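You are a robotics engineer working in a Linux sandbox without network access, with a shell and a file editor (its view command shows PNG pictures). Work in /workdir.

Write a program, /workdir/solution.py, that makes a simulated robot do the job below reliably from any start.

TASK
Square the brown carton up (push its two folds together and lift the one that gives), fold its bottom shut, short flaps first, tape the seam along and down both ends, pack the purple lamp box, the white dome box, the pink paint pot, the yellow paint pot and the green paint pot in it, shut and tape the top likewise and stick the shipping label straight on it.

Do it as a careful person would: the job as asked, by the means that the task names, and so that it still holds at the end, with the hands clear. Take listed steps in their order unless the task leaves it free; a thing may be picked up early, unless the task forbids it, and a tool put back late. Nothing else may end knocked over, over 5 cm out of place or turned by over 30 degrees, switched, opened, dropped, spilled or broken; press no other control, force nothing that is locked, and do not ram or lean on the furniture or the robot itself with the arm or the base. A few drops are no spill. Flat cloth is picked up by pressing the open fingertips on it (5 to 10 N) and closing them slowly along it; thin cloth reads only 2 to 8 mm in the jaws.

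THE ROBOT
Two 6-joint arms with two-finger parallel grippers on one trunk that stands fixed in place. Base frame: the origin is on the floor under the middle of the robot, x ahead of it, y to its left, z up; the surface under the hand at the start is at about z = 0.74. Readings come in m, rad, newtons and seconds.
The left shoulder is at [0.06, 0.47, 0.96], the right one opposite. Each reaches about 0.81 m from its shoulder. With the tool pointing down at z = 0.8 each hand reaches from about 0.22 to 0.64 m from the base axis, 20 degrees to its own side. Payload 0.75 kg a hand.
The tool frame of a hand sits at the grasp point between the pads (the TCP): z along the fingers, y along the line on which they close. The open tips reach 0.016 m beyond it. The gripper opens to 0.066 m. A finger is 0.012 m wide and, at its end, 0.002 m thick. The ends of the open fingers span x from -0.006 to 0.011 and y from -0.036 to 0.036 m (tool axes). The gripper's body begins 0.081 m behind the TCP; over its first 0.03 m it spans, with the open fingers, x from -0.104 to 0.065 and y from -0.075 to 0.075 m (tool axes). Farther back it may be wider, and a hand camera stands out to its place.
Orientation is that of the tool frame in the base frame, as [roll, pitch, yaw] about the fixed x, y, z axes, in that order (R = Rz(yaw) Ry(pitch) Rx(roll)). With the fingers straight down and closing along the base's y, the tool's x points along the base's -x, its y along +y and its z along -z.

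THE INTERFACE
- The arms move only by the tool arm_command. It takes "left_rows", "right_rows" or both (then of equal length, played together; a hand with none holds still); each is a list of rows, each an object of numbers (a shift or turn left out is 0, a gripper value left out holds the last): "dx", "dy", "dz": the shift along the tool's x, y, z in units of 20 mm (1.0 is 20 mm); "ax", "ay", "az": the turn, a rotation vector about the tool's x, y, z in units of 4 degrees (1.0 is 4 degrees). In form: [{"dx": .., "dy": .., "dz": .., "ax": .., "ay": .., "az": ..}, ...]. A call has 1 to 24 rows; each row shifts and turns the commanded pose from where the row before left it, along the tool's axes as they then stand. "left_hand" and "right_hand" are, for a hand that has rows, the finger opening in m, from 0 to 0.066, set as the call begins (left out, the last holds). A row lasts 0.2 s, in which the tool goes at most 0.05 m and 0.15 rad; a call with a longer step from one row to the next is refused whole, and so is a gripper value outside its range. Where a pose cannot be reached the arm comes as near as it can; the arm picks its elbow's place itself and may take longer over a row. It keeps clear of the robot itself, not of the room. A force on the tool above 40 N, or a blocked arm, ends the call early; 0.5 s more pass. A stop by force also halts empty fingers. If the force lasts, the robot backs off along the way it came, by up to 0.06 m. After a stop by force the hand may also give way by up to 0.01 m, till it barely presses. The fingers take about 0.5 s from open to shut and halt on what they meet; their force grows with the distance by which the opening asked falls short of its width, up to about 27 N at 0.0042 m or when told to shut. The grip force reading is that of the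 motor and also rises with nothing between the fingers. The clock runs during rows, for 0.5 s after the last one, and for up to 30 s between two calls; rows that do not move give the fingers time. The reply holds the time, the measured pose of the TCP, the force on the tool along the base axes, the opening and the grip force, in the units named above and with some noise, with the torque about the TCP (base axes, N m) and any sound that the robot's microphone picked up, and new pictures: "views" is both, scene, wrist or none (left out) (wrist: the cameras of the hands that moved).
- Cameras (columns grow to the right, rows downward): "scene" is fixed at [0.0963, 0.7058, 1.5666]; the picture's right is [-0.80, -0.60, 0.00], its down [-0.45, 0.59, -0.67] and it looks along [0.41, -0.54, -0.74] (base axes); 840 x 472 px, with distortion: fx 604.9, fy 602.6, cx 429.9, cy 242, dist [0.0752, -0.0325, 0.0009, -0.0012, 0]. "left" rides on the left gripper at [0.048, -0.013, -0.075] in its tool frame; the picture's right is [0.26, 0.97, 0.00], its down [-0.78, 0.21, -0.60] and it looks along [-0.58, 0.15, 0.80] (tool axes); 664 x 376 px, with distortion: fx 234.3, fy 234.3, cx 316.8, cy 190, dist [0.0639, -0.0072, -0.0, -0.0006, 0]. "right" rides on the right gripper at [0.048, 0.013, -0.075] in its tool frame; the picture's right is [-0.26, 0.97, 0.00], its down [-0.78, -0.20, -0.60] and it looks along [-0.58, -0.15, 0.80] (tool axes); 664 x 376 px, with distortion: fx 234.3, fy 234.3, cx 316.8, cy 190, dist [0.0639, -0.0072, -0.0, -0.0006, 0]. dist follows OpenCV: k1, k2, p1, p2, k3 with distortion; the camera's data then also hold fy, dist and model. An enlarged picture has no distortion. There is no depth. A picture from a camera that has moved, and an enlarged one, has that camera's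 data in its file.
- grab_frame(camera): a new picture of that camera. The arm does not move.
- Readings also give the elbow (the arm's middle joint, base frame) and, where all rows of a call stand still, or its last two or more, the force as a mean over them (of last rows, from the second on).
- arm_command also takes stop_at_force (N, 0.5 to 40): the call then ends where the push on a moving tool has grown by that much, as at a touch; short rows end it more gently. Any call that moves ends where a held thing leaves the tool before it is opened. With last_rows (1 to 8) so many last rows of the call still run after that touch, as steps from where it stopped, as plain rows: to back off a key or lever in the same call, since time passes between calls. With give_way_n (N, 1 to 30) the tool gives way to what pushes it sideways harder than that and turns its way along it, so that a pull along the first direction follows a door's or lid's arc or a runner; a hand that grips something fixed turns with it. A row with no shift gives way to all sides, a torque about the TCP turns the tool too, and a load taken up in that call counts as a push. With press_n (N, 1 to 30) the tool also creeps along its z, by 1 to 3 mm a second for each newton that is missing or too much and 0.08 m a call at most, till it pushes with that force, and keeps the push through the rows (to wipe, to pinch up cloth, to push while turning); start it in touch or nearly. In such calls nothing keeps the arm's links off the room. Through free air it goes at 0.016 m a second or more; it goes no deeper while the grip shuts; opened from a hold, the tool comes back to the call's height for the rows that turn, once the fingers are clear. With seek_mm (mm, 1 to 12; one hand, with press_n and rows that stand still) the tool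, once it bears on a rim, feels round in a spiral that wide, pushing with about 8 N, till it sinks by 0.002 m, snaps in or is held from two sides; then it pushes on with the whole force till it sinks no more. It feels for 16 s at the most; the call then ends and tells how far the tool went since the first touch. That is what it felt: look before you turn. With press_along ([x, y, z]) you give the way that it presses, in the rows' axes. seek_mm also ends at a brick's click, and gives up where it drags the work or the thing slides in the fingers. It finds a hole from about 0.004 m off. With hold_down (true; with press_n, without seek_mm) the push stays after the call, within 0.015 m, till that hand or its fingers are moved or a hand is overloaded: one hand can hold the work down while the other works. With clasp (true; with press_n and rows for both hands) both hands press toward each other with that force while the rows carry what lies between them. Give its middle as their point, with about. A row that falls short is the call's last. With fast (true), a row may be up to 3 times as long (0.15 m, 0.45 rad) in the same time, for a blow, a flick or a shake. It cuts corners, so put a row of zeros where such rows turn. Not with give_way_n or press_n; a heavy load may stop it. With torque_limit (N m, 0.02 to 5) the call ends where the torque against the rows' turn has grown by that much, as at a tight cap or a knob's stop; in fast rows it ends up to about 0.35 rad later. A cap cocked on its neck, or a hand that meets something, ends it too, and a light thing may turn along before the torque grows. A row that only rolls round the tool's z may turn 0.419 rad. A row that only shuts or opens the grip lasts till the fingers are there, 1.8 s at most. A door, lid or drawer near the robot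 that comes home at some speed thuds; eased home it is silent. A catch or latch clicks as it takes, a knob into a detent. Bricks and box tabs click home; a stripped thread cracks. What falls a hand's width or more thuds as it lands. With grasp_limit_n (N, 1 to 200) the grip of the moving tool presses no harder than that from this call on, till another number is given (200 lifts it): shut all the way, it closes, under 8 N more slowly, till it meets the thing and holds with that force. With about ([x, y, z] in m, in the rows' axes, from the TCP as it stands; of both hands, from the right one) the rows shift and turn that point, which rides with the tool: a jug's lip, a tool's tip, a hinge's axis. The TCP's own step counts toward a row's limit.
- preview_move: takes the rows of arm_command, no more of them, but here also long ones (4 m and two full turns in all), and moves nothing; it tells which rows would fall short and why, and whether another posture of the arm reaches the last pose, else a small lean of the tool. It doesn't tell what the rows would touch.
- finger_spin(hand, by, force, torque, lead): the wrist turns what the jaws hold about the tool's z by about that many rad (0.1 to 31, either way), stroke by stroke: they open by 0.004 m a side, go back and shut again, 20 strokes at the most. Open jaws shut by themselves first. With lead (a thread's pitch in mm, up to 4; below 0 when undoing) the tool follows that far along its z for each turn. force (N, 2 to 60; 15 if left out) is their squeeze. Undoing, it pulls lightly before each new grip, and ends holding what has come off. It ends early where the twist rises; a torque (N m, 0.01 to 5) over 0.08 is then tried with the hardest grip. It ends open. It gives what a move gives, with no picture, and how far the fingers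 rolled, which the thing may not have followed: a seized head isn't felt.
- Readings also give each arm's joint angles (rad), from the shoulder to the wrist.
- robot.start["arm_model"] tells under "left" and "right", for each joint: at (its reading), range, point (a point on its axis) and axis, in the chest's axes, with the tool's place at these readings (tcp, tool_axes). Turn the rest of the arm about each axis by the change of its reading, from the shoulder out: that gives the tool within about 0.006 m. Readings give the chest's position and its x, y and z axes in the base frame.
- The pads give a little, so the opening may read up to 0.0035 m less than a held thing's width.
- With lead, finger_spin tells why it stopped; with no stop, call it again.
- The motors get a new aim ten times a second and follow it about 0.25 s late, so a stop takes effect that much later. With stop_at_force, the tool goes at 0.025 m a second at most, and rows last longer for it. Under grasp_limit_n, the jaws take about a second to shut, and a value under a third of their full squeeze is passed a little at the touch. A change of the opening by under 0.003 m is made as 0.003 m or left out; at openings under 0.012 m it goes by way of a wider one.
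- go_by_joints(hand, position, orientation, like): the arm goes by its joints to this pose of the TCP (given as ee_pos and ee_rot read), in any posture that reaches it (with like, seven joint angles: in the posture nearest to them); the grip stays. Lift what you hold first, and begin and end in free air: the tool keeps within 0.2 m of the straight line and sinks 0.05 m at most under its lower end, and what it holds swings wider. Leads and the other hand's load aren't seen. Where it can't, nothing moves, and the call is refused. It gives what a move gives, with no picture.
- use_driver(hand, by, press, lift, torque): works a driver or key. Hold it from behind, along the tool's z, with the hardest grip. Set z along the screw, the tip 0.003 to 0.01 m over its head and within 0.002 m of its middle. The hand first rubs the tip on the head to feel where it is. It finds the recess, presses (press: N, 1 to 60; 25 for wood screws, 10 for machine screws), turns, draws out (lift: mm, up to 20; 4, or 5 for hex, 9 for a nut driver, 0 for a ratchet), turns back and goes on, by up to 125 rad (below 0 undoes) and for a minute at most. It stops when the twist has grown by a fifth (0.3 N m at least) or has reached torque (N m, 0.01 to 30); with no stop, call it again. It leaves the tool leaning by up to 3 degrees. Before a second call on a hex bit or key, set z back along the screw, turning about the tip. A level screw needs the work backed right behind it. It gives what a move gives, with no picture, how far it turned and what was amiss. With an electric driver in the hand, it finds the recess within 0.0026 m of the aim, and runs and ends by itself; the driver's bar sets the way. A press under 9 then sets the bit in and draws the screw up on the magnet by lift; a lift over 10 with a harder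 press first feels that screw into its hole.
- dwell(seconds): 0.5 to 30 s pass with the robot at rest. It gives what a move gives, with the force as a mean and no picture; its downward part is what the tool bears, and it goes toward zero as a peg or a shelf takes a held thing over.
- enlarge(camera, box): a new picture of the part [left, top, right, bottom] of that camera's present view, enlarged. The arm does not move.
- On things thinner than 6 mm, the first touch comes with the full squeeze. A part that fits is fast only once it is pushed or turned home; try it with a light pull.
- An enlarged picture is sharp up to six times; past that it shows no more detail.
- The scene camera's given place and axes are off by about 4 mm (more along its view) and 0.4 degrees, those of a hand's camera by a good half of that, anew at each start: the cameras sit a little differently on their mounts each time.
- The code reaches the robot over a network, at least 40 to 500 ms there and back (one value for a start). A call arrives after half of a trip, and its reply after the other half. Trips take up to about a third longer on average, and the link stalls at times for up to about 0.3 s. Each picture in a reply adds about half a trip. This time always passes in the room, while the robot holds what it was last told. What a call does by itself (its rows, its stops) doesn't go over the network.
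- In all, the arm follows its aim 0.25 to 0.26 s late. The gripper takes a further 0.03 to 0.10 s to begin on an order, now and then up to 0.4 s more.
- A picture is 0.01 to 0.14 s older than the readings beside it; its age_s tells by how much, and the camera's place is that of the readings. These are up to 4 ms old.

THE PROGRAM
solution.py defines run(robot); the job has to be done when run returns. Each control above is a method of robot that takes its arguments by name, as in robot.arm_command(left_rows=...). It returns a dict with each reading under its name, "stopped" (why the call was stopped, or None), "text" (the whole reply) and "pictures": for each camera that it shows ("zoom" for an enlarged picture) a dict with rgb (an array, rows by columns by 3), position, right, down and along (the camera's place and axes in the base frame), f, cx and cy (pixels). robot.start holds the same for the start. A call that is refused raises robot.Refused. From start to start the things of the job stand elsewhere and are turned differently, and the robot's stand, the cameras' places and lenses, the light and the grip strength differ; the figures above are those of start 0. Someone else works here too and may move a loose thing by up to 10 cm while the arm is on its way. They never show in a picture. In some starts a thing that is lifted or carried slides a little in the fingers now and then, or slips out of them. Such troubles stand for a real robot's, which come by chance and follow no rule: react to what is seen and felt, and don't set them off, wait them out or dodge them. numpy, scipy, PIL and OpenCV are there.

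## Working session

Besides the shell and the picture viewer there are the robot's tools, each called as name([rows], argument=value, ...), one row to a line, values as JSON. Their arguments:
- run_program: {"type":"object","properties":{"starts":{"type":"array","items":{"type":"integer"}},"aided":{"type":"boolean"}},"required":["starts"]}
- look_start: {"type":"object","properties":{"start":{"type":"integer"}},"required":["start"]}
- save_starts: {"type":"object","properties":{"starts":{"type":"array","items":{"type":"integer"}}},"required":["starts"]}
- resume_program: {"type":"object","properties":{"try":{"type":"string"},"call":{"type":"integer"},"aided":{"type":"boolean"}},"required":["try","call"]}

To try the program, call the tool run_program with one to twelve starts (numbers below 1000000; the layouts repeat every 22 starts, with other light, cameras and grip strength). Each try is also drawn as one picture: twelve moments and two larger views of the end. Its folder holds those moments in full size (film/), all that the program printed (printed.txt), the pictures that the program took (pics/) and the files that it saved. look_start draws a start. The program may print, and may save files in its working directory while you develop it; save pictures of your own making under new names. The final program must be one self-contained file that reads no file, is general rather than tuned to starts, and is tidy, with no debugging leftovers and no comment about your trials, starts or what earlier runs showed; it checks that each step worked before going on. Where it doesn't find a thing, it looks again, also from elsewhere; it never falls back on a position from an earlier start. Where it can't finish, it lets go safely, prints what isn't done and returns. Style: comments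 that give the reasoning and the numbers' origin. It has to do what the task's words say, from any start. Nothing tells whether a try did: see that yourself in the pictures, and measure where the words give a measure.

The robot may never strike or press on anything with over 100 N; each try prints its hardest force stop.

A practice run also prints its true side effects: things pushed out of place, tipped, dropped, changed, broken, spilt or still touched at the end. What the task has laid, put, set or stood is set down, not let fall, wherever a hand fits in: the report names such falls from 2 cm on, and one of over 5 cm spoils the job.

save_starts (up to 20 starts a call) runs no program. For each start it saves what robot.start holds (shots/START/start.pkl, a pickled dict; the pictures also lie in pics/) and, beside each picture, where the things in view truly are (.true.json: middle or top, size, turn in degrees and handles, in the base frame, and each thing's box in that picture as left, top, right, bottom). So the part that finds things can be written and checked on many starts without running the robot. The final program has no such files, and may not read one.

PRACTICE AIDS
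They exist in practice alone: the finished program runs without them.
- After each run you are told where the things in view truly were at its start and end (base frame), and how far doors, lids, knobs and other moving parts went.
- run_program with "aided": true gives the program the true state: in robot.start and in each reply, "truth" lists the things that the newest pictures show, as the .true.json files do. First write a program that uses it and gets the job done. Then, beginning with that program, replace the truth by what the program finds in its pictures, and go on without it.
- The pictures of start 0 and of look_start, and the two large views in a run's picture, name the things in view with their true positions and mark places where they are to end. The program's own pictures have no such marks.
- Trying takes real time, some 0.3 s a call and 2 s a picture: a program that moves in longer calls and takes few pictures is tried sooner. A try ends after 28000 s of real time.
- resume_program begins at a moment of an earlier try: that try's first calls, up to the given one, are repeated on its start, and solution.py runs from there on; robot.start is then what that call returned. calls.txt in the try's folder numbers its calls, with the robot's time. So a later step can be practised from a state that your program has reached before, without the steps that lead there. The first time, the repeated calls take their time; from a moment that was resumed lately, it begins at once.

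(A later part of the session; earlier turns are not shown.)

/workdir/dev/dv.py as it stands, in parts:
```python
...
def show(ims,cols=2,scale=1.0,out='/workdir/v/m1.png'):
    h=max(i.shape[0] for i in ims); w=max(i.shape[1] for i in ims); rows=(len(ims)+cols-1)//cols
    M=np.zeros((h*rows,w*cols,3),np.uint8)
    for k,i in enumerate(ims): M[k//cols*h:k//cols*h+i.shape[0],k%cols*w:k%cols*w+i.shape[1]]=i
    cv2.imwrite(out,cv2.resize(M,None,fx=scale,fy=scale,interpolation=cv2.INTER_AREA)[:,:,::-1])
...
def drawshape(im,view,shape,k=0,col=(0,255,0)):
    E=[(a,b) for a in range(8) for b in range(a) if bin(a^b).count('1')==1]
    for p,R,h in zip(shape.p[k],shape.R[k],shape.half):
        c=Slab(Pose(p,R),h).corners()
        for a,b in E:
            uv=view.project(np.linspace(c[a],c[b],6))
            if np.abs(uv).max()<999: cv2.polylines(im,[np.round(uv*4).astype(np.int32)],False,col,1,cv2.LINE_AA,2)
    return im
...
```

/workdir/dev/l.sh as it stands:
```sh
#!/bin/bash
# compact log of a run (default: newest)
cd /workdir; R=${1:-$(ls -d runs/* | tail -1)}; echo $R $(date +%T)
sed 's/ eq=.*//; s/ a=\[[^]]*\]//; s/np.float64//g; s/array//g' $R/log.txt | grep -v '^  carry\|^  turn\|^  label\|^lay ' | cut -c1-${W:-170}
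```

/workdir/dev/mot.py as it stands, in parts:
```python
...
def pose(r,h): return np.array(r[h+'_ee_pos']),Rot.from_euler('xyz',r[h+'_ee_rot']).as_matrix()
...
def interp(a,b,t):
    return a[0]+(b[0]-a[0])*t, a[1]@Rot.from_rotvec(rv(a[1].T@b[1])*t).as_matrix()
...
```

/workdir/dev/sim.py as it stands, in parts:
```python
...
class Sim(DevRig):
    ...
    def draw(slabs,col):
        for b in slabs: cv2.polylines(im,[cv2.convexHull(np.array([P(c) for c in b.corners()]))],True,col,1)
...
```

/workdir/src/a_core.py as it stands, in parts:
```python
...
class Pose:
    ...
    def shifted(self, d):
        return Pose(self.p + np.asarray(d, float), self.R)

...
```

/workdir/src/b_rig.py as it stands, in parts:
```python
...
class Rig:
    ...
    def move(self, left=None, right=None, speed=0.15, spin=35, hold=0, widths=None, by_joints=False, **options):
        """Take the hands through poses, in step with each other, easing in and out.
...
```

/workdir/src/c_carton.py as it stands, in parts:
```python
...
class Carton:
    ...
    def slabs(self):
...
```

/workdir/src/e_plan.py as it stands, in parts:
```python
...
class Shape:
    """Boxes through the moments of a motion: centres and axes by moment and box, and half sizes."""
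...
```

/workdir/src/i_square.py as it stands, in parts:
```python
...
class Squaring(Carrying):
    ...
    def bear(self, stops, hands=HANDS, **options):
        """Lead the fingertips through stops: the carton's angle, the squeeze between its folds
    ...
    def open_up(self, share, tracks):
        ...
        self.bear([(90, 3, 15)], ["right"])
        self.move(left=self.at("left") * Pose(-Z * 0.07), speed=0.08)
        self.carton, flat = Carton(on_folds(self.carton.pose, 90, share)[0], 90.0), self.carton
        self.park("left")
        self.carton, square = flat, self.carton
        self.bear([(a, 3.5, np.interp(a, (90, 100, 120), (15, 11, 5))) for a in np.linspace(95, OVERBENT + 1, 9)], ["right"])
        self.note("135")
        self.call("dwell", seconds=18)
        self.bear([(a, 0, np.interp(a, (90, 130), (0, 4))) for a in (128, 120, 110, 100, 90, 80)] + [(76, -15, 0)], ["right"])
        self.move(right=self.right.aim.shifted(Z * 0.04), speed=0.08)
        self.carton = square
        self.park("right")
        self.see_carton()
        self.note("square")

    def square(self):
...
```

```bash
cd /workdir && dev/l.sh
```

```text
runs/069_start11 10:55:02
squaring -0.03 -0.015 0.0 0.4 1.536483246830555
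clear pink [0.4073 0.2509 0.76  ] [0.3285 0.305  0.76  ] 0.3824854343449767
   SAW pink 27 [ 0. -0.  0.] err (([ 2. , -0.7,  0. ]), (3.1))
[gripped pink] n=32 t=90.2
   l p=[0.413 0.252 0.781] e=[1 1 0] F=[-2  2  1] w=0.0465
   r p=[ 0.179 -0.761  1.09 ] e=[-1 -1 -2] F=[ 1 -1  1] w=0.0661
   CARTON  n=32: c=[0.48, 0.085, 0.742] yaw=-90.0 tilt=0 Bb=0 Fb=0 Lb=0 Rb=-0 Ft=0 Lt=0 Bw=178 Lw=2
[placed] n=37 t=98.2
   l p=[0.334 0.305 0.78 ] e=[ 1  0 -1] F=[1 0 7] w=0.0465
   r p=[ 0.179 -0.76   1.091] e=[-1  0 -1] F=[ 1 -1  1] w=0.0661
   CARTON  n=37: c=[0.48, 0.085, 0.742] yaw=-90.0 tilt=0 Bb=0 Fb=0 Lb=0 Rb=-0 Ft=0 Lt=0 Bw=178 Lw=2
SAVED cleared after call 39 /workdir/runs/069_start11
   SAW n=45 misfit=0.030 moved=1 mid=[0.482 0.001 0.747] open=2.0  | err=[ 0.3  1.1 -0. ] [ 0.  -0.  -0.4] true open=2 
   SAW n=51 misfit=0.027 moved=7 mid=[ 0.458 -0.012  0.747] open=2.0  | err=[ 0.2  1.3 -0. ] [ 0.  -0.  -0.3] true open=2 
squaring 0.0 0.0 0.0 0.4 1.0684143797274612
SAVED flat after call 51 /workdir/runs/069_start11
   SAW n=57 misfit=0.012 moved=1 mid=[ 0.457 -0.013  0.747] open=2.0  | err=[-0.1  0.4 -0. ] [ 0.   0.  -0.1] true open=2 
level {'left': (0.00020997838206959774), 'right': (0.0007223647839522673)}
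height 0.53 0.7441916366453329
height 0.92 0.7448059127982558
height 0.05 0.744596597244338
[lifted] n=68 t=161.2
   l p=[0.452 0.198 0.758] e=[ 9 19 -5] F=[ 6 13  0] w=0.0
   r p=[ 0.458 -0.191  0.792] e=[  6 -22  -8] F=[  6 -13  -3] w=0.0661
   CARTON  n=68: c=[0.453, 0.071, 0.742] yaw=-89.0 tilt=0 Bb=0 Lb=0 Rb=-0 Lt=0 Rt=-0 Bw=173 Lw=7 Rw=7
nearer 0.005129780546842322
[21] n=69 t=163.4
   l p=[0.452 0.196 0.758] e=[ 5 11 -2] F=[-2 13  9] w=0.0
   r p=[ 0.458 -0.188  0.832] e=[  3 -13  -3] F=[ 5 -6 -1] w=0.0661
   CARTON  n=69: c=[0.453, 0.068, 0.743] yaw=-89.0 tilt=0 Bb=0 Lb=0 Rb=-0 Lt=0 Rt=-0 Bw=160 Lw=20 Rw=20
[90] n=70 t=167.8
   l p=[0.459 0.146 0.758] e=[8 9 0] F=[-5 12  7] w=0.0
   r p=[ 0.459 -0.099  0.948] e=[ 4  0 19] F=[-2 -6 13] w=0.0648
   CARTON  n=70: c=[0.458, 0.013, 0.745] yaw=-90.0 tilt=2 Bb=0 Lb=0 Rb=-0 Bt=0 Lt=0 Bw=90 Lw=90 Rw=90
[135] n=74 t=179.3
   l p=[0.369 0.409 1.092] e=[2 2 1] F=[ 1  1 -2] w=0.0
   r p=[0.459 0.021 0.896] e=[ 0  0 13] F=[-7 -8  8] w=0.0658
   CARTON  n=74: c=[0.459, 0.001, 0.742] yaw=-89.0 tilt=0 Bb=0 Fb=0 Rb=-0 Bt=0 Ft=0 Rt=-0 Bw=45 Rw=135
   SAW n=79 misfit=0.007 moved=26 mid=[ 0.461 -0.021  0.827] open=78.4  | err=[0.2 1.2 0.1] [ 0.2 -0.  -0.1] true open=78 
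[square] n=79 t=210.0
   l p=[0.368 0.409 1.097] e=[2 2 5] F=[2 0 0] w=0.0
   r p=[ 0.177 -0.765  1.089] e=[-1 -2 -2] F=[ 2 -4  1] w=0.0661
   CARTON  n=79: c=[0.459, -0.005, 0.742] yaw=-89.0 tilt=0 Lb=-0 Lt=-0 Lw=78
SAVED sq after call 79 /workdir/runs/069_start11
```

```bash
cd /workdir && python3 - <<'E'
s=open('src/i_square.py').read()
s=s.replace('''        self.bear([(a, 0, np.interp(a, (90, 130), (0, 4))) for a in (128, 120, 110, 100, 90, 80)] + [(76, -15, 0)], ["right"])
        self.move(right=self.right.aim.shifted(Z * 0.04), speed=0.08)
''','''        # The tip leaves the fold while that still presses on it, or it would drag it too far back.
        self.bear([(128, 0, 4), (118, 0, 2), (108, 0, 0)], ["right"])
        self.move(right=self.at("right").shifted(Z * 0.04 - 0.03 * square.pose.R[:, 0]), speed=0.05)
''')
open('src/i_square.py','w').write(s)
E
cat > dev/see.py <<'E'
import sys; sys.path.insert(0,'/workdir/dev')
from dv import *
ims=[]
for f in sys.argv[1:]:
    views,c0,free,c,T,n,sil=pickle.load(open(f,'rb'))
    for v,x in zip(views,sil):
        im=drawshape(v.rgb.copy(),v,Shape.of(c.slabs())); k=256/im.shape[0]; ims.append(np.hstack([cv2.resize(im,None,fx=k,fy=k,interpolation=cv2.INTER_AREA)[:256,:460],(np.dstack([x.card,x.draw(c.slabs()),x.known*0.6])*255).astype(np.uint8)]))
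show(ims,2,1)
E
python3 dev/see.py runs/069_start11/see045.pkl runs/069_start11/see079.pkl
```

```text
(no output)
```

View /workdir/v/m1.png

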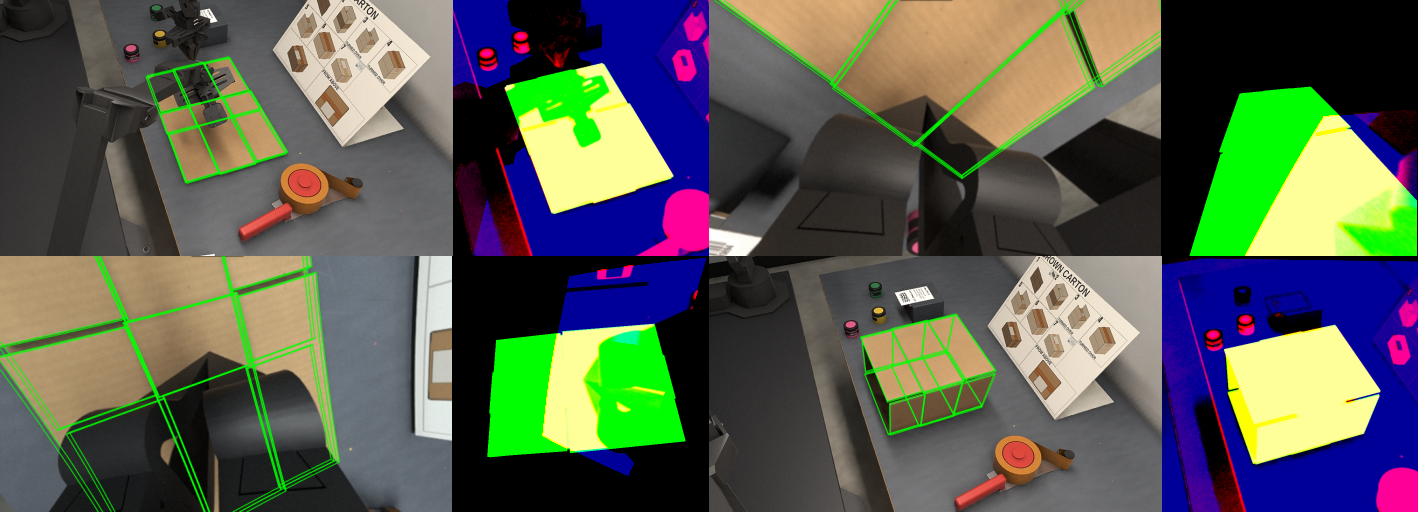

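```bash
cd /workdir && ls && wc -l src/*.py && cat solution.py
```

```text
bak
dev
pics
runs
shots
solution.py
src
st
start0
v
   263 src/a_core.py
   224 src/b_rig.py
   119 src/c_carton.py
   148 src/d_calib.py
   189 src/e_plan.py
   172 src/f_see.py
   201 src/g_cell.py
    92 src/h_carry.py
   184 src/i_square.py
   322 src/p_job.py
  1914 total
import sys; sys.path.insert(0,'/workdir/dev')
from dv import *
@guarded
def run(robot):
    g=DevRig(robot,'/workdir/runs/067_start11/cal.pkl')
    g.square(); g.save('sq')
```

```bash
cd /workdir && cat src/a_core.py src/b_rig.py src/c_carton.py
```

```text
import numpy as np
import cv2
from scipy.ndimage import gaussian_filter, map_coordinates
from scipy.optimize import least_squares
from scipy.spatial.distance import cdist
from scipy.spatial.transform import Rotation

X, Y, Z = np.eye(3)
TABLE = 0.74                      # height of the table top, from the job's description
HANDS = ("left", "right")


class Trouble(Exception):
    """A step did not work and could not be put right."""


# ---------------------------------------------------------------- geometry

def vec(*v):
    return np.array(v, float)


def unit(v):
    v = np.asarray(v, float)
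    return v / np.linalg.norm(v)


def turn(axis, degrees):
    x, y, z = unit(axis)
    K, a = np.array([[0, -z, y], [z, 0, -x], [-y, x, 0]]), np.radians(degrees)[..., None, None]
    return np.eye(3) + np.sin(a) * K + (1 - np.cos(a)) * K @ K


def apply(R, v):
    return (R @ np.asarray(v, float)[..., None])[..., 0]


def grid(*ranges):
    """All combinations of the values, one flat array to each range."""
    return [values.ravel() for values in np.meshgrid(*ranges, indexing="ij")]


def rotvec(R):
    return Rotation.from_matrix(R).as_rotvec()


def from_rotvec(v):
    return Rotation.from_rotvec(v).as_matrix()


def rot_about(i, j, a):
    """The turn of axis i toward axis j by a (rad), for one angle or an array of them."""
    R = np.zeros(np.shape(a) + (3, 3))
    R[..., 3 - i - j, 3 - i - j] = 1
    R[..., i, i] = R[..., j, j] = np.cos(a)
    R[..., j, i] = np.sin(a)
    R[..., i, j] = -R[..., j, i]
    return R


def rot_z(a):
    return rot_about(0, 1, a)


def rot_y(a):
    return rot_about(2, 0, a)


def axes_zy(z, y):
    """Tool axes with the fingers along z, closing as nearly along y as that allows."""
    z = unit(z)
    y = unit(np.asarray(y, float) - z * np.dot(y, z))
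    return np.c_[np.cross(y, z), y, z]


def axes_zx(z, x):
    z = unit(z)
    x = unit(np.asarray(x, float) - z * np.dot(x, z))
    return np.c_[x, np.cross(z, x), z]


class Pose:
    """A rigid frame, or an array of them. pose * other chains frames; pose(points) maps points out of it."""

    def __init__(self, p=(0, 0, 0), R=None):
        self.p = np.array(p, float)
        self.R = np.eye(3) if R is None else np.array(R, float)
        if self.p.shape != self.R.shape[:-1]:
            shape = np.broadcast_shapes(self.p.shape, self.R.shape[:-1])
            self.p, self.R = np.broadcast_to(self.p, shape), np.broadcast_to(self.R, shape + (3,))

    def __mul__(self, other):
        return Pose(self(other.p), self.R @ other.R)

    def __call__(self, points):
        return apply(self.R, points) + self.p

    def __getitem__(self, index):
        return Pose(self.p[index], self.R[index])

    def inv(self):
        back = np.swapaxes(self.R, -1, -2)
        return Pose(-apply(back, self.p), back)

    def shifted(self, d):
        return Pose(self.p + np.asarray(d, float), self.R)

    def turned(self, axis, degrees, about=None):
        Q = turn(axis, degrees)
        c = self.p if about is None else np.asarray(about, float)
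        return Pose(c + apply(Q, self.p - c), Q @ self.R)

    def toward(self, other, t):
        return Pose(self.p + (other.p - self.p) * t,
                    self.R @ from_rotvec(rotvec(self.R.T @ other.R) * t))

    def gap(self, other):
        """Distance (m) and angle (degrees) to another pose."""
        return (np.linalg.norm(other.p - self.p),
                np.degrees(np.linalg.norm(rotvec(self.R.T @ other.R))))


def stack(poses):
    """Poses, or arrays of them, side by side along a new last index."""
    return Pose(np.stack(np.broadcast_arrays(*[pose.p for pose in poses]), -2),
                np.stack(np.broadcast_arrays(*[pose.R for pose in poses]), -3))


# -------------------------------------------------------------- kinematics
# Link lengths and joint ranges are those of robot.start["arm_model"] with all joints at zero.
# The third of its seven joints is fixed, so six are kept here.

READ_SHOULDER = {"left": vec(0.06, 0.47, 0.96), "right": vec(0.06, -0.47, 0.96)}
SHOULDER = dict(READ_SHOULDER)            # where the shoulders truly are, once the arms are calibrated
SENSE = {"left": -1, "right": 1}          # the left arm's waist and rolls count the other way
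UPPER_ARM, FOREARM, WRIST_TO_TCP = vec(0.0595, 0, 0.3), 0.3, 0.1998
JOINT_MIN = vec(-3.054, -1.815, 0.035, -3.054, -1.833, -3.054)
JOINT_MAX = vec(3.054, 1.222, 3.107, 3.054, 2.199, 3.054)


def links(hand, q):
    """Origins and axes of upper arm, forearm, wrist and tool, for one set of angles or many."""
    s, q = SENSE[hand], np.asarray(q, float)
    upper = rot_z(s * q[..., 0]) @ rot_y(q[..., 1])
    elbow = SHOULDER[hand] + upper @ UPPER_ARM
    fore = upper @ rot_y(q[..., 2])
    wrist = elbow + fore[..., 2] * FOREARM
    rolled = fore @ rot_z(s * q[..., 3])
    R = rolled @ rot_y(q[..., 4]) @ rot_z(s * q[..., 5])
    origins = np.stack([SHOULDER[hand] + 0 * elbow, elbow, wrist, wrist + R[..., 2] * WRIST_TO_TCP], -2)
    return origins, np.stack([upper, fore, rolled, R], -3)


def chain(hand, q):
    """The tool's pose, the joints' axes and a point on each."""
    s, (origins, (upper, fore, rolled, R)) = SENSE[hand], links(hand, q)
    axes = np.array([s * Z, upper[:, 1], upper[:, 1], s * fore[:, 2], rolled[:, 1], s * R[:, 2]])
    return Pose(origins[3], R), axes, origins[[0, 0, 1, 2, 2, 2]]


def forward(hand, q):
    origins, axes = links(hand, q)
    return Pose(origins[..., 3, :], axes[..., 3, :, :])


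def as_read(hand, q):
    """The tool's pose as the robot reckons it from these readings."""
    return forward(hand, q).shifted(READ_SHOULDER[hand] - SHOULDER[hand])


def inverse(hand, p, R):
    """The two elbow-up joint sets (wrist bent one way or the other) for poses; NaN if too far."""
    s = SENSE[hand]
    w = p - R[..., 2] * WRIST_TO_TCP - SHOULDER[hand]
    upper, kink = np.linalg.norm(UPPER_ARM), np.arctan2(UPPER_ARM[0], UPPER_ARM[2])
    c = ((w * w).sum(-1) - upper ** 2 - FOREARM ** 2) / (2 * upper * FOREARM)
    bend, waist = np.arccos(np.where(np.abs(c) <= 1, c, np.nan)), np.arctan2(w[..., 1], w[..., 0])
    lean = (np.arctan2(np.hypot(w[..., 0], w[..., 1]), w[..., 2])
            - np.arctan2(FOREARM * np.sin(bend), upper + FOREARM * np.cos(bend)))
    M = np.swapaxes(rot_z(waist) @ rot_y(lean + bend), -1, -2) @ R
    return np.array([np.stack([s * waist, lean - kink, bend + kink, s * np.arctan2(k * M[..., 1, 2], k * M[..., 0, 2]),
                               k * np.arccos(np.clip(M[..., 2, 2], -1, 1)),
                               s * np.arctan2(k * M[..., 2, 1], -k * M[..., 2, 0])], -1) for k in (1, -1)])


def postures(hand, pose):
    return [q for q in inverse(hand, pose.p, pose.R) if np.isfinite(q).all()]


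def nearest_posture(hand, pose, q):
    found = postures(hand, pose)
    return min(found, key=lambda other: np.abs(other - q).sum()) if found else None


def force_torque(hand, q, force, point):
    """The torque on each joint of a force that acts at a point given in the tool's frame."""
    pose, axes, points = chain(hand, q)
    return (axes * np.cross(pose(point) - points, force)).sum(1)


def gravity_torque(hand, q):
    """Weight's torque on each joint, with rough link masses for an arm of this size."""
    pose, axes, points = chain(hand, q)
    shoulder, elbow, wrist = points[1], points[2], points[3]
    masses = ((1, 0.79, shoulder + (elbow - shoulder) * 0.68), (2, 0.73, elbow + (wrist - elbow) * 0.62),
              (4, 0.67, wrist + pose.R[:, 2] * 0.082))
    torque = np.zeros(6)
    for last, mass, at in masses:
        arm = np.cross(at - points[:last + 1], -9.81 * mass * Z)
        torque[:last + 1] += (axes[:last + 1] * arm).sum(1)
    return torque


# ----------------------------------------------------------------- cameras

class View:
    """A picture with the place and lens of its camera."""

    def __init__(self, picture):
        self.rgb = np.asarray(picture["rgb"])
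        self.given = Pose(picture["position"], Rotation.from_matrix(
            np.c_[picture["right"], picture["down"], picture["along"]]).as_matrix())
        self.pose = self.given
        self.focal = vec(picture["f"], picture.get("fy", picture["f"]))
        self.centre = vec(picture["cx"], picture["cy"])
        self.dist = np.array(picture.get("dist", np.zeros(5)), float)
        self.size = vec(self.rgb.shape[1], self.rgb.shape[0])

    def project(self, points, pose=None):
        """Pixels of points; those behind the camera or far outside its field land off the picture."""
        pose = pose or self.pose
        v = (np.atleast_2d(points) - pose.p) @ pose.R
        depth = np.maximum(v[:, 2], 1e-6)
        x, y = np.clip(v[:, 0] / depth, -2, 2), np.clip(v[:, 1] / depth, -2, 2)
        k1, k2, p1, p2, k3 = self.dist
        r2 = np.minimum(x * x + y * y, 4.0)
        g = 1 + r2 * (k1 + r2 * (k2 + r2 * k3))
        uv = np.c_[x * g + 2 * p1 * x * y + p2 * (r2 + 2 * x * x),
                   y * g + p1 * (r2 + 2 * y * y) + 2 * p2 * x * y] * self.focal + self.centre
        uv[v[:, 2] < 0.005] = -1000
        return uv

    def rays(self, pixels):
        K = np.array([[self.focal[0], 0, self.centre[0]], [0, self.focal[1], self.centre[1]], [0, 0, 1]])
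        flat = cv2.undistortPoints(np.asarray(pixels, float).reshape(-1, 1, 2), K, self.dist).reshape(-1, 2)
        d = np.c_[flat, np.ones(len(flat))] @ self.pose.R.T
        return d / np.linalg.norm(d, axis=1, keepdims=True)

    def at_height(self, pixels, z):
        d = self.rays(pixels)
        return self.pose.p + d * ((z - self.pose.p[2]) / d[:, 2])[:, None]

    def inside(self, uv, border=0):
        return ((uv >= border) & (uv <= self.size - 1 - border)).all(-1)

    def sample(self, image, uv):
        return map_coordinates(image, [uv[..., 1], uv[..., 0]], order=1, cval=np.nan)

    def plan(self, image, z, x_range, y_range, cell):
        """The image laid out on the level plane z: rows run along x, columns along y."""
        xs, ys = np.arange(*x_range, cell), np.arange(*y_range, cell)
        uv = self.project(np.stack(grid(xs, ys, [z]), -1)).reshape(len(xs), len(ys), 2).astype(np.float32)
        return cv2.remap(image, uv[..., 0], uv[..., 1], cv2.INTER_LINEAR), self.inside(uv)


# ------------------------------------------------------------------ motion

# A moving joint trails its aim by its friction, and sags under its load; both were measured from
# the readings of slow moves (degrees, and degrees per N m of weight's torque).
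FRICTION = np.radians(vec(0.20, 0.65, 0.35, 0.20, 0.27, 0.20))
FRICTION_BY_LOAD = np.radians(vec(0, 0.075, 0.03, 0, 0, 0))
SAG = np.radians(vec(0, 0.21, 0.07, 0.3, 0.3, 0))
GIVE = np.radians(vec(0.3, 0.21, 0.09, 0.3, 0.3, 4.5))       # how far a joint yields to 1 N m from outside
OPEN = 0.066
TIP = vec(0.0045, 0, 0.016)       # midway between the fingertips, in the tool's frame
DOWN = axes_zy(-Z, Y)


class Arm:
    """One arm. Poses and joint angles here are the true ones: the readings plus `offset`."""

    def __init__(self, hand):
        self.hand = hand
        self.offset = np.zeros(6)     # true joint angles less their readings
        self.mount = Pose()           # the hand camera's true place, in its given frame
        self.q = None                 # joint angles last aimed at
        self.drive = np.zeros(6)      # which way each joint was last driven, from -1 to 1
        self.trim = np.zeros(6)       # further lead, learnt from the readings while settling
        self.sent = None              # the pose that the robot holds as its command
        self.width = OPEN
        self.load = []                # what it carries, as boxes in the tool's frame
        self.weight = (0.0, TIP)      # the weight of that (N), and where it acts

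    @property
    def aim(self):
        return forward(self.hand, self.q)

    def slack(self, q):
        """How far (rad) the joints are from their stops; a straight elbow counts as a stop."""
        read = q - self.offset
        return min(np.min(read - JOINT_MIN), np.min(JOINT_MAX - read), read[2] - 0.25)

    def solve(self, pose, near=None):
        q = nearest_posture(self.hand, pose, self.q if near is None else near)
        if q is None or self.slack(q) < 0.02:
            raise Trouble(f"the {self.hand} hand cannot reach {np.round(pose.p, 3)}")
        return q

    def pressing(self, q, force, point=TIP):
        """The angles to aim at so that, held at q by what it touches, the tool exerts this force."""
        return q + GIVE * force_torque(self.hand, q, force, point)

    def command(self, q):
        """The pose to command so that the arm comes to the joint angles q."""
        # A joint's lead swings over within a tenth of a degree of travel the other way.
        self.drive = np.clip(self.drive + (q - self.q) / np.radians(0.1), -1, 1)
        self.q = q
        own, carried = gravity_torque(self.hand, q), force_torque(self.hand, q, -Z * self.weight[0], self.weight[1])
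        lead = self.drive * (FRICTION + FRICTION_BY_LOAD * np.abs(own + carried)) - SAG * own - GIVE * carried + self.trim
        read = np.clip(q - self.offset + lead, JOINT_MIN + 0.005, JOINT_MAX - 0.005)
        read[2] = max(read[2], 0.21)
        return as_read(self.hand, read)

    def row(self, q):
        """The row of arm_command that leads on to q (its units are 20 mm and 4 degrees)."""
        target = self.command(q)
        # A swing of the lead can overrun a row's limit (50 mm, 8.6 degrees); the next row makes it up.
        excess = max(np.array(self.sent.gap(target)) / (0.049, 8.4))
        if excess > 1:
            target = self.sent.toward(target, 1 / excess)
        step, self.sent = self.sent.inv() * target, target
        values = np.r_[step.p / 0.02, np.degrees(rotvec(step.R)) / 4]
        return dict(zip(("dx", "dy", "dz", "ax", "ay", "az"), map(float, values)))


class Rig:
    """Both arms and the cameras, with the errors of their readings taken out."""

    def __init__(self, robot):
        self.robot = robot
        self.arms = {hand: Arm(hand) for hand in HANDS}
        self.left, self.right = self.arms["left"], self.arms["right"]
        self.scene = View(robot.start["pictures"]["scene"])
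        self.scene_fix = Pose()       # the scene camera's true place, in its given frame
        self.reply = robot.start
        self.heard = ""               # the sounds since this was last emptied
        for arm in self.arms.values():
            arm.q = self.joints(arm.hand)
            arm.width = self.reply[arm.hand + "_width"]

    def call(self, name, **arguments):
        reply = getattr(self.robot, name)(**arguments)
        if "left_ee_pos" in reply:
            self.reply = reply
        self.heard += "".join(line for line in reply.get("text", "").splitlines() if line.startswith("heard"))
        return reply

    def read_joints(self, hand):
        return np.array(self.reply[hand + "_joint angles"], float)[[0, 1, 3, 4, 5, 6]]

    def joints(self, hand):
        return self.read_joints(hand) + self.arms[hand].offset

    def at(self, hand):
        """Where the tool truly is."""
        return forward(hand, self.joints(hand))

    def opening(self, hand):
        return self.reply[hand + "_width"]

    def jump(self, hand, q):
        """Go by joints. This also makes the robot's command known exactly, which rows never do."""
        arm = self.arms[hand]
        target = arm.command(q)
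        like = np.insert(q - arm.offset, 2, 0.0)
        self.call("go_by_joints", hand=hand, position=target.p.tolist(), like=like.tolist(),
                  orientation=Rotation.from_matrix(target.R).as_euler("xyz").tolist())
        arm.sent = target

    def play(self, tracks, widths=None, **options):
        """Run lists of joint angles, one entry to a row of 0.2 s, for one hand or both."""
        count = len(next(iter(tracks.values())))
        size = int(np.ceil(count / np.ceil(count / 24)))
        for first in range(0, count, size):
            arguments = dict(options)
            for hand, track in tracks.items():
                arm = self.arms[hand]
                arguments[hand + "_rows"] = [arm.row(q) for q in track[first:first + size]]
                if widths and widths.get(hand) is not None:
                    arm.width = arguments[hand + "_hand"] = float(widths[hand])
            if first + size < count:
                arguments.pop("views", None)
            reply = self.call("arm_command", **arguments)
            if reply["stopped"] or "out of reach" in reply["text"]:
                self.after_stop(tracks, reply)
        return reply

    def after_stop(self, hands, reply):
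        for hand in hands:
            arm = self.arms[hand]
            arm.q, arm.trim = self.joints(hand), np.zeros(6)
            self.jump(hand, arm.q)
        raise Trouble(f"a move was stopped ({reply['stopped'] or 'out of reach'})")

    def travel(self, hand, way, **options):
        """Go through postures by the joints. Rows cannot pass a straight wrist, so go_by_joints does that part."""
        arm, plain = self.arms[hand], []
        for a, b in zip([arm.q] + way, way):
            q = np.linspace(a, b, 60)
            q = q[np.abs(q[:, 4] - arm.offset[4]) < 0.2]
            if len(q):
                self.move(**{hand: plain + [q[0]]}, **options)
                for between_ends in np.linspace(q[0], q[-1], int(np.abs(q[-1] - q[0]).max() / 0.8) + 2)[1:]:
                    self.jump(hand, between_ends)
                plain = []
            plain.append(b)
        self.move(**{hand: plain}, **options)

    def move(self, left=None, right=None, speed=0.15, spin=35, hold=0, widths=None, by_joints=False, **options):
        """Take the hands through poses, in step with each other, easing in and out.

        speed is in m/s and spin in degrees/s. Between poses the tool goes straight, or with
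        by_joints the joints do; then joint angles may be given in place of poses."""
        ways = {hand: way if isinstance(way, list) else [way]
                for hand, way in zip(HANDS, (left, right)) if way is not None}
        legs = max([len(way) for way in ways.values()], default=1)
        for hand in widths or {}:
            ways.setdefault(hand, [self.arms[hand].q])
        fine = {hand: self.trace(hand, way + way[-1:] * (legs - len(way)), by_joints) for hand, way in ways.items()}
        # The time for each fine step is set by whichever hand, or joint, needs longest for it.
        steps = np.full(len(next(iter(fine.values()))) - 1, 1e-6)
        for hand, track in fine.items():
            poses = [forward(hand, q) for q in track]
            gaps = np.array([a.gap(b) for a, b in zip(poses, poses[1:])])
            swing = np.degrees(np.abs(np.diff(track, axis=0)).max(1))
            steps = np.max([steps, gaps[:, 0] / speed, gaps[:, 1] / spin, swing / (1.5 * spin)], axis=0)
        clock = np.r_[0, np.cumsum(steps)]
        rows = int(np.ceil(clock[-1] / 0.2 + 1.2))
        pace = np.ones(rows)
        pace[[0, -1]] = 0.4           # an abrupt start or stop makes the soft joints overshoot
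        times = np.r_[np.cumsum(pace) / pace.sum(), np.ones(hold)] * clock[-1]
        tracks = {hand: list(np.array([np.interp(times, clock, joint) for joint in track.T]).T)
                  for hand, track in fine.items()}
        return self.play(tracks, widths, **options)

    def trace(self, hand, way, by_joints, pieces=16):
        """Joint angles in fine steps along a way, from the present aim on."""
        arm = self.arms[hand]
        track = [arm.q]
        for goal in way:
            begin = track[-1]
            shares = np.arange(1, pieces + 1) / pieces
            if by_joints or not isinstance(goal, Pose):
                end = arm.solve(goal, begin) if isinstance(goal, Pose) else goal
                track += [begin + (end - begin) * t for t in shares]
                continue
            for t in shares:
                track.append(arm.solve(forward(hand, begin).toward(goal, t), track[-1]))
                if np.abs(track[-1] - track[-2]).max() > 1.2:
                    raise Trouble(f"the {hand} wrist would have to flip on its way")
        return np.array(track)

    def grip(self, hand, width, **options):
        self.play({hand: [self.arms[hand].q] * 3}, {hand: width}, **options)
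        return self.opening(hand)

    def look(self, camera, around=None):
        """A new picture; with points `around`, the scene camera's is enlarged to just hold them."""
        if around is None:
            return self.view(camera, self.call("grab_frame", camera=camera)["pictures"][camera])
        uv = self.scene.project(around, self.scene.given * self.scene_fix)
        box = np.r_[np.maximum(uv.min(0), 0), np.minimum(uv.max(0), self.scene.size - 1)]
        return self.view(camera, self.call("enlarge", camera=camera, box=[int(v) for v in box])["pictures"]["zoom"])

    def view(self, camera, picture):
        """A picture just taken, with the true place of its camera and the arms as they stand in it."""
        view = View(picture)
        view.camera, view.read = camera, {hand: self.read_joints(hand) for hand in HANDS}
        view.opening = {hand: self.opening(hand) for hand in HANDS}
        if camera != "scene":
            view.given = as_read(camera, view.read[camera]).inv() * view.given
        self.place(view)
        return view

    def place(self, view):
        arm = self.arms.get(view.camera)
        view.pose = forward(arm.hand, view.read[arm.hand] + arm.offset) * view.given * arm.mount if arm else view.given * self.scene_fix


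# ------------------------------------------------------- the carton's shape
# Measured on enlarged pictures of the flat carton. Its frame sits in the middle of the inner face
# of the "front" wall, the long one that lies on the table at first: x runs along that wall to the
# left, y across the tube to the "back" wall, z from the bottom flaps to the top flaps.

LONG, WIDE, BOARD = 0.24, 0.17, 0.004
HALF_LONG_WALL, HALF_SHORT_WALL, FLAP, SLOT = 0.051, 0.047, 0.085, 0.003
DECK, STANDING = HALF_LONG_WALL + BOARD / 2, HALF_LONG_WALL + FLAP     # from the middle to a shut end, an open end
FLAT = 2.0                        # degrees that the flat carton stands open
WALLS = ("front", "left", "back", "right")
LYING = np.c_[Y, Z, X]            # the frame's axes as the carton lies at first, turned straight


class Slab:
    """A box: its frame and half sizes."""

    def __init__(self, pose, half, name=""):
        self.pose, self.half, self.name = pose, np.array(half, float), name

    def corners(self):
        return self.pose(np.array([[i, j, k] for i in (-1, 1) for j in (-1, 1) for k in (-1, 1)]) * self.half)

    def crossed(self, eye, points, grow=0.0):
        """Whether the sight lines from the eye to the points pass through the box."""
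        o = (eye - self.pose.p) @ self.pose.R
        d = (points - eye) @ self.pose.R
        d = np.where(np.abs(d) < 1e-9, 1e-9, d)
        a, b = (-self.half - grow - o) / d, (self.half + grow - o) / d
        enter, leave = np.minimum(a, b).max(1), np.maximum(a, b).min(1)
        return (enter < leave) & (enter < 1) & (leave > 0)

    def distance(self, points):
        return np.linalg.norm(np.maximum(np.abs((points - self.pose.p) @ self.pose.R) - self.half, 0), axis=1)


class Carton:
    """The carton's place, how far it stands open, and how far each flap is folded in (degrees)."""

    def __init__(self, pose, opened=FLAT, flaps=None):
        self.pose, self.opened = pose, opened
        self.flaps = {(wall, end): 0.0 for wall in WALLS for end in (-1, 1)}
        self.flaps.update(flaps or {})

    def wall(self, name):
        """A wall's frame (x along it, y inward, z up the tube), half length and half height."""
        a = np.radians(self.opened)
        side = vec(-np.cos(a), np.sin(a), 0)
        start, along, length = {
            "front": (-X * LONG / 2, X, LONG), "left": (X * LONG / 2, side, WIDE),
            "back": (X * LONG / 2 + side * WIDE, -X, LONG), "right": (-X * LONG / 2 + side * WIDE, -side, WIDE)}[name]
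        inward = np.cross(Z, along)
        frame = Pose(start + along * length / 2 - inward * BOARD / 2, np.c_[along, inward, Z])
        return self.pose * frame, length / 2, HALF_LONG_WALL if length == LONG else HALF_SHORT_WALL

    def flap(self, name, end):
        """A flap's frame on its crease (z out along the flap, y inward) and half its length."""
        frame, half, height = self.wall(name)
        tilt = turn(X, -self.flaps[name, end])
        return frame * Pose(Z * end * height, tilt if end > 0 else turn(Y, 180) @ tilt), half - SLOT

    def folded(self, flaps):
        return Carton(self.pose, self.opened, {**self.flaps, **flaps})

    @property
    def middle(self):
        """The carton's axes at the middle of the tube."""
        return self.pose * Pose(turn(Z, -self.opened) @ -X * WIDE / 2)

    @property
    def end_up(self):
        return 1 if self.pose.R[2, 2] > 0 else -1

    @property
    def deck(self):
        """The middle of the upper end's outside once it is shut: x along the seam, z up."""
        return self.middle * Pose(R=turn(X, 90 - 90 * self.end_up)) * Pose(Z * DECK)

    def slabs(self):
        found = []
        for name in WALLS:
            frame, half, height = self.wall(name)
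            found.append(Slab(frame, (half, BOARD / 2, height), (name, 0)))
            for end in (-1, 1):
                frame, half = self.flap(name, end)
                found.append(Slab(frame * Pose(Z * FLAP / 2), (half, BOARD / 2, FLAP / 2), (name, end)))
        return found


def flat_carton(x, y, yaw):
    """The flat carton with the middle of its outline at x, y."""
    R = rot_z(yaw) @ LYING
    return Carton(Pose(vec(x, y, TABLE + BOARD) + R[:, 0] * WIDE / 2, R))


def upright_carton(x, y, yaw, end_up, flaps=None):
    """The squared carton on its open top flaps (end_up -1), or on its shut bottom (end_up 1)."""
    middle = Pose((x, y, TABLE + (DECK if end_up > 0 else STANDING)), rot_z(yaw) @ turn(X, 90 - 90 * end_up))
    shut = {(wall, -1): 90.0 for wall in WALLS} if end_up > 0 else {}
    return Carton(middle * Pose(-Y * WIDE / 2), 90.0, {**shut, **(flaps or {})})


# ------------------------------------------------------------------ colours

def brownness(rgb):
    """Near 1 on card in any light, near 0 or below on the grey table and the black robot."""
    c = np.asarray(rgb, np.float32)
    r, g, b = c[..., 0], c[..., 1], c[..., 2]
    # Card reads about (170, 130, 85): half its red is missing in blue, and green lies midway.
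    tint = (r - b) / (r + 20)
    return tint / 0.42


def card_mask(rgb):
    c = np.asarray(rgb, np.float32)
    r, g, b = c[..., 0], c[..., 1], c[..., 2]
    share = (g - b) / np.maximum(r - b, 1)
    return (brownness(rgb) > 0.5) & (share > 0.3) & (share < 0.8) & (r > 45)
```

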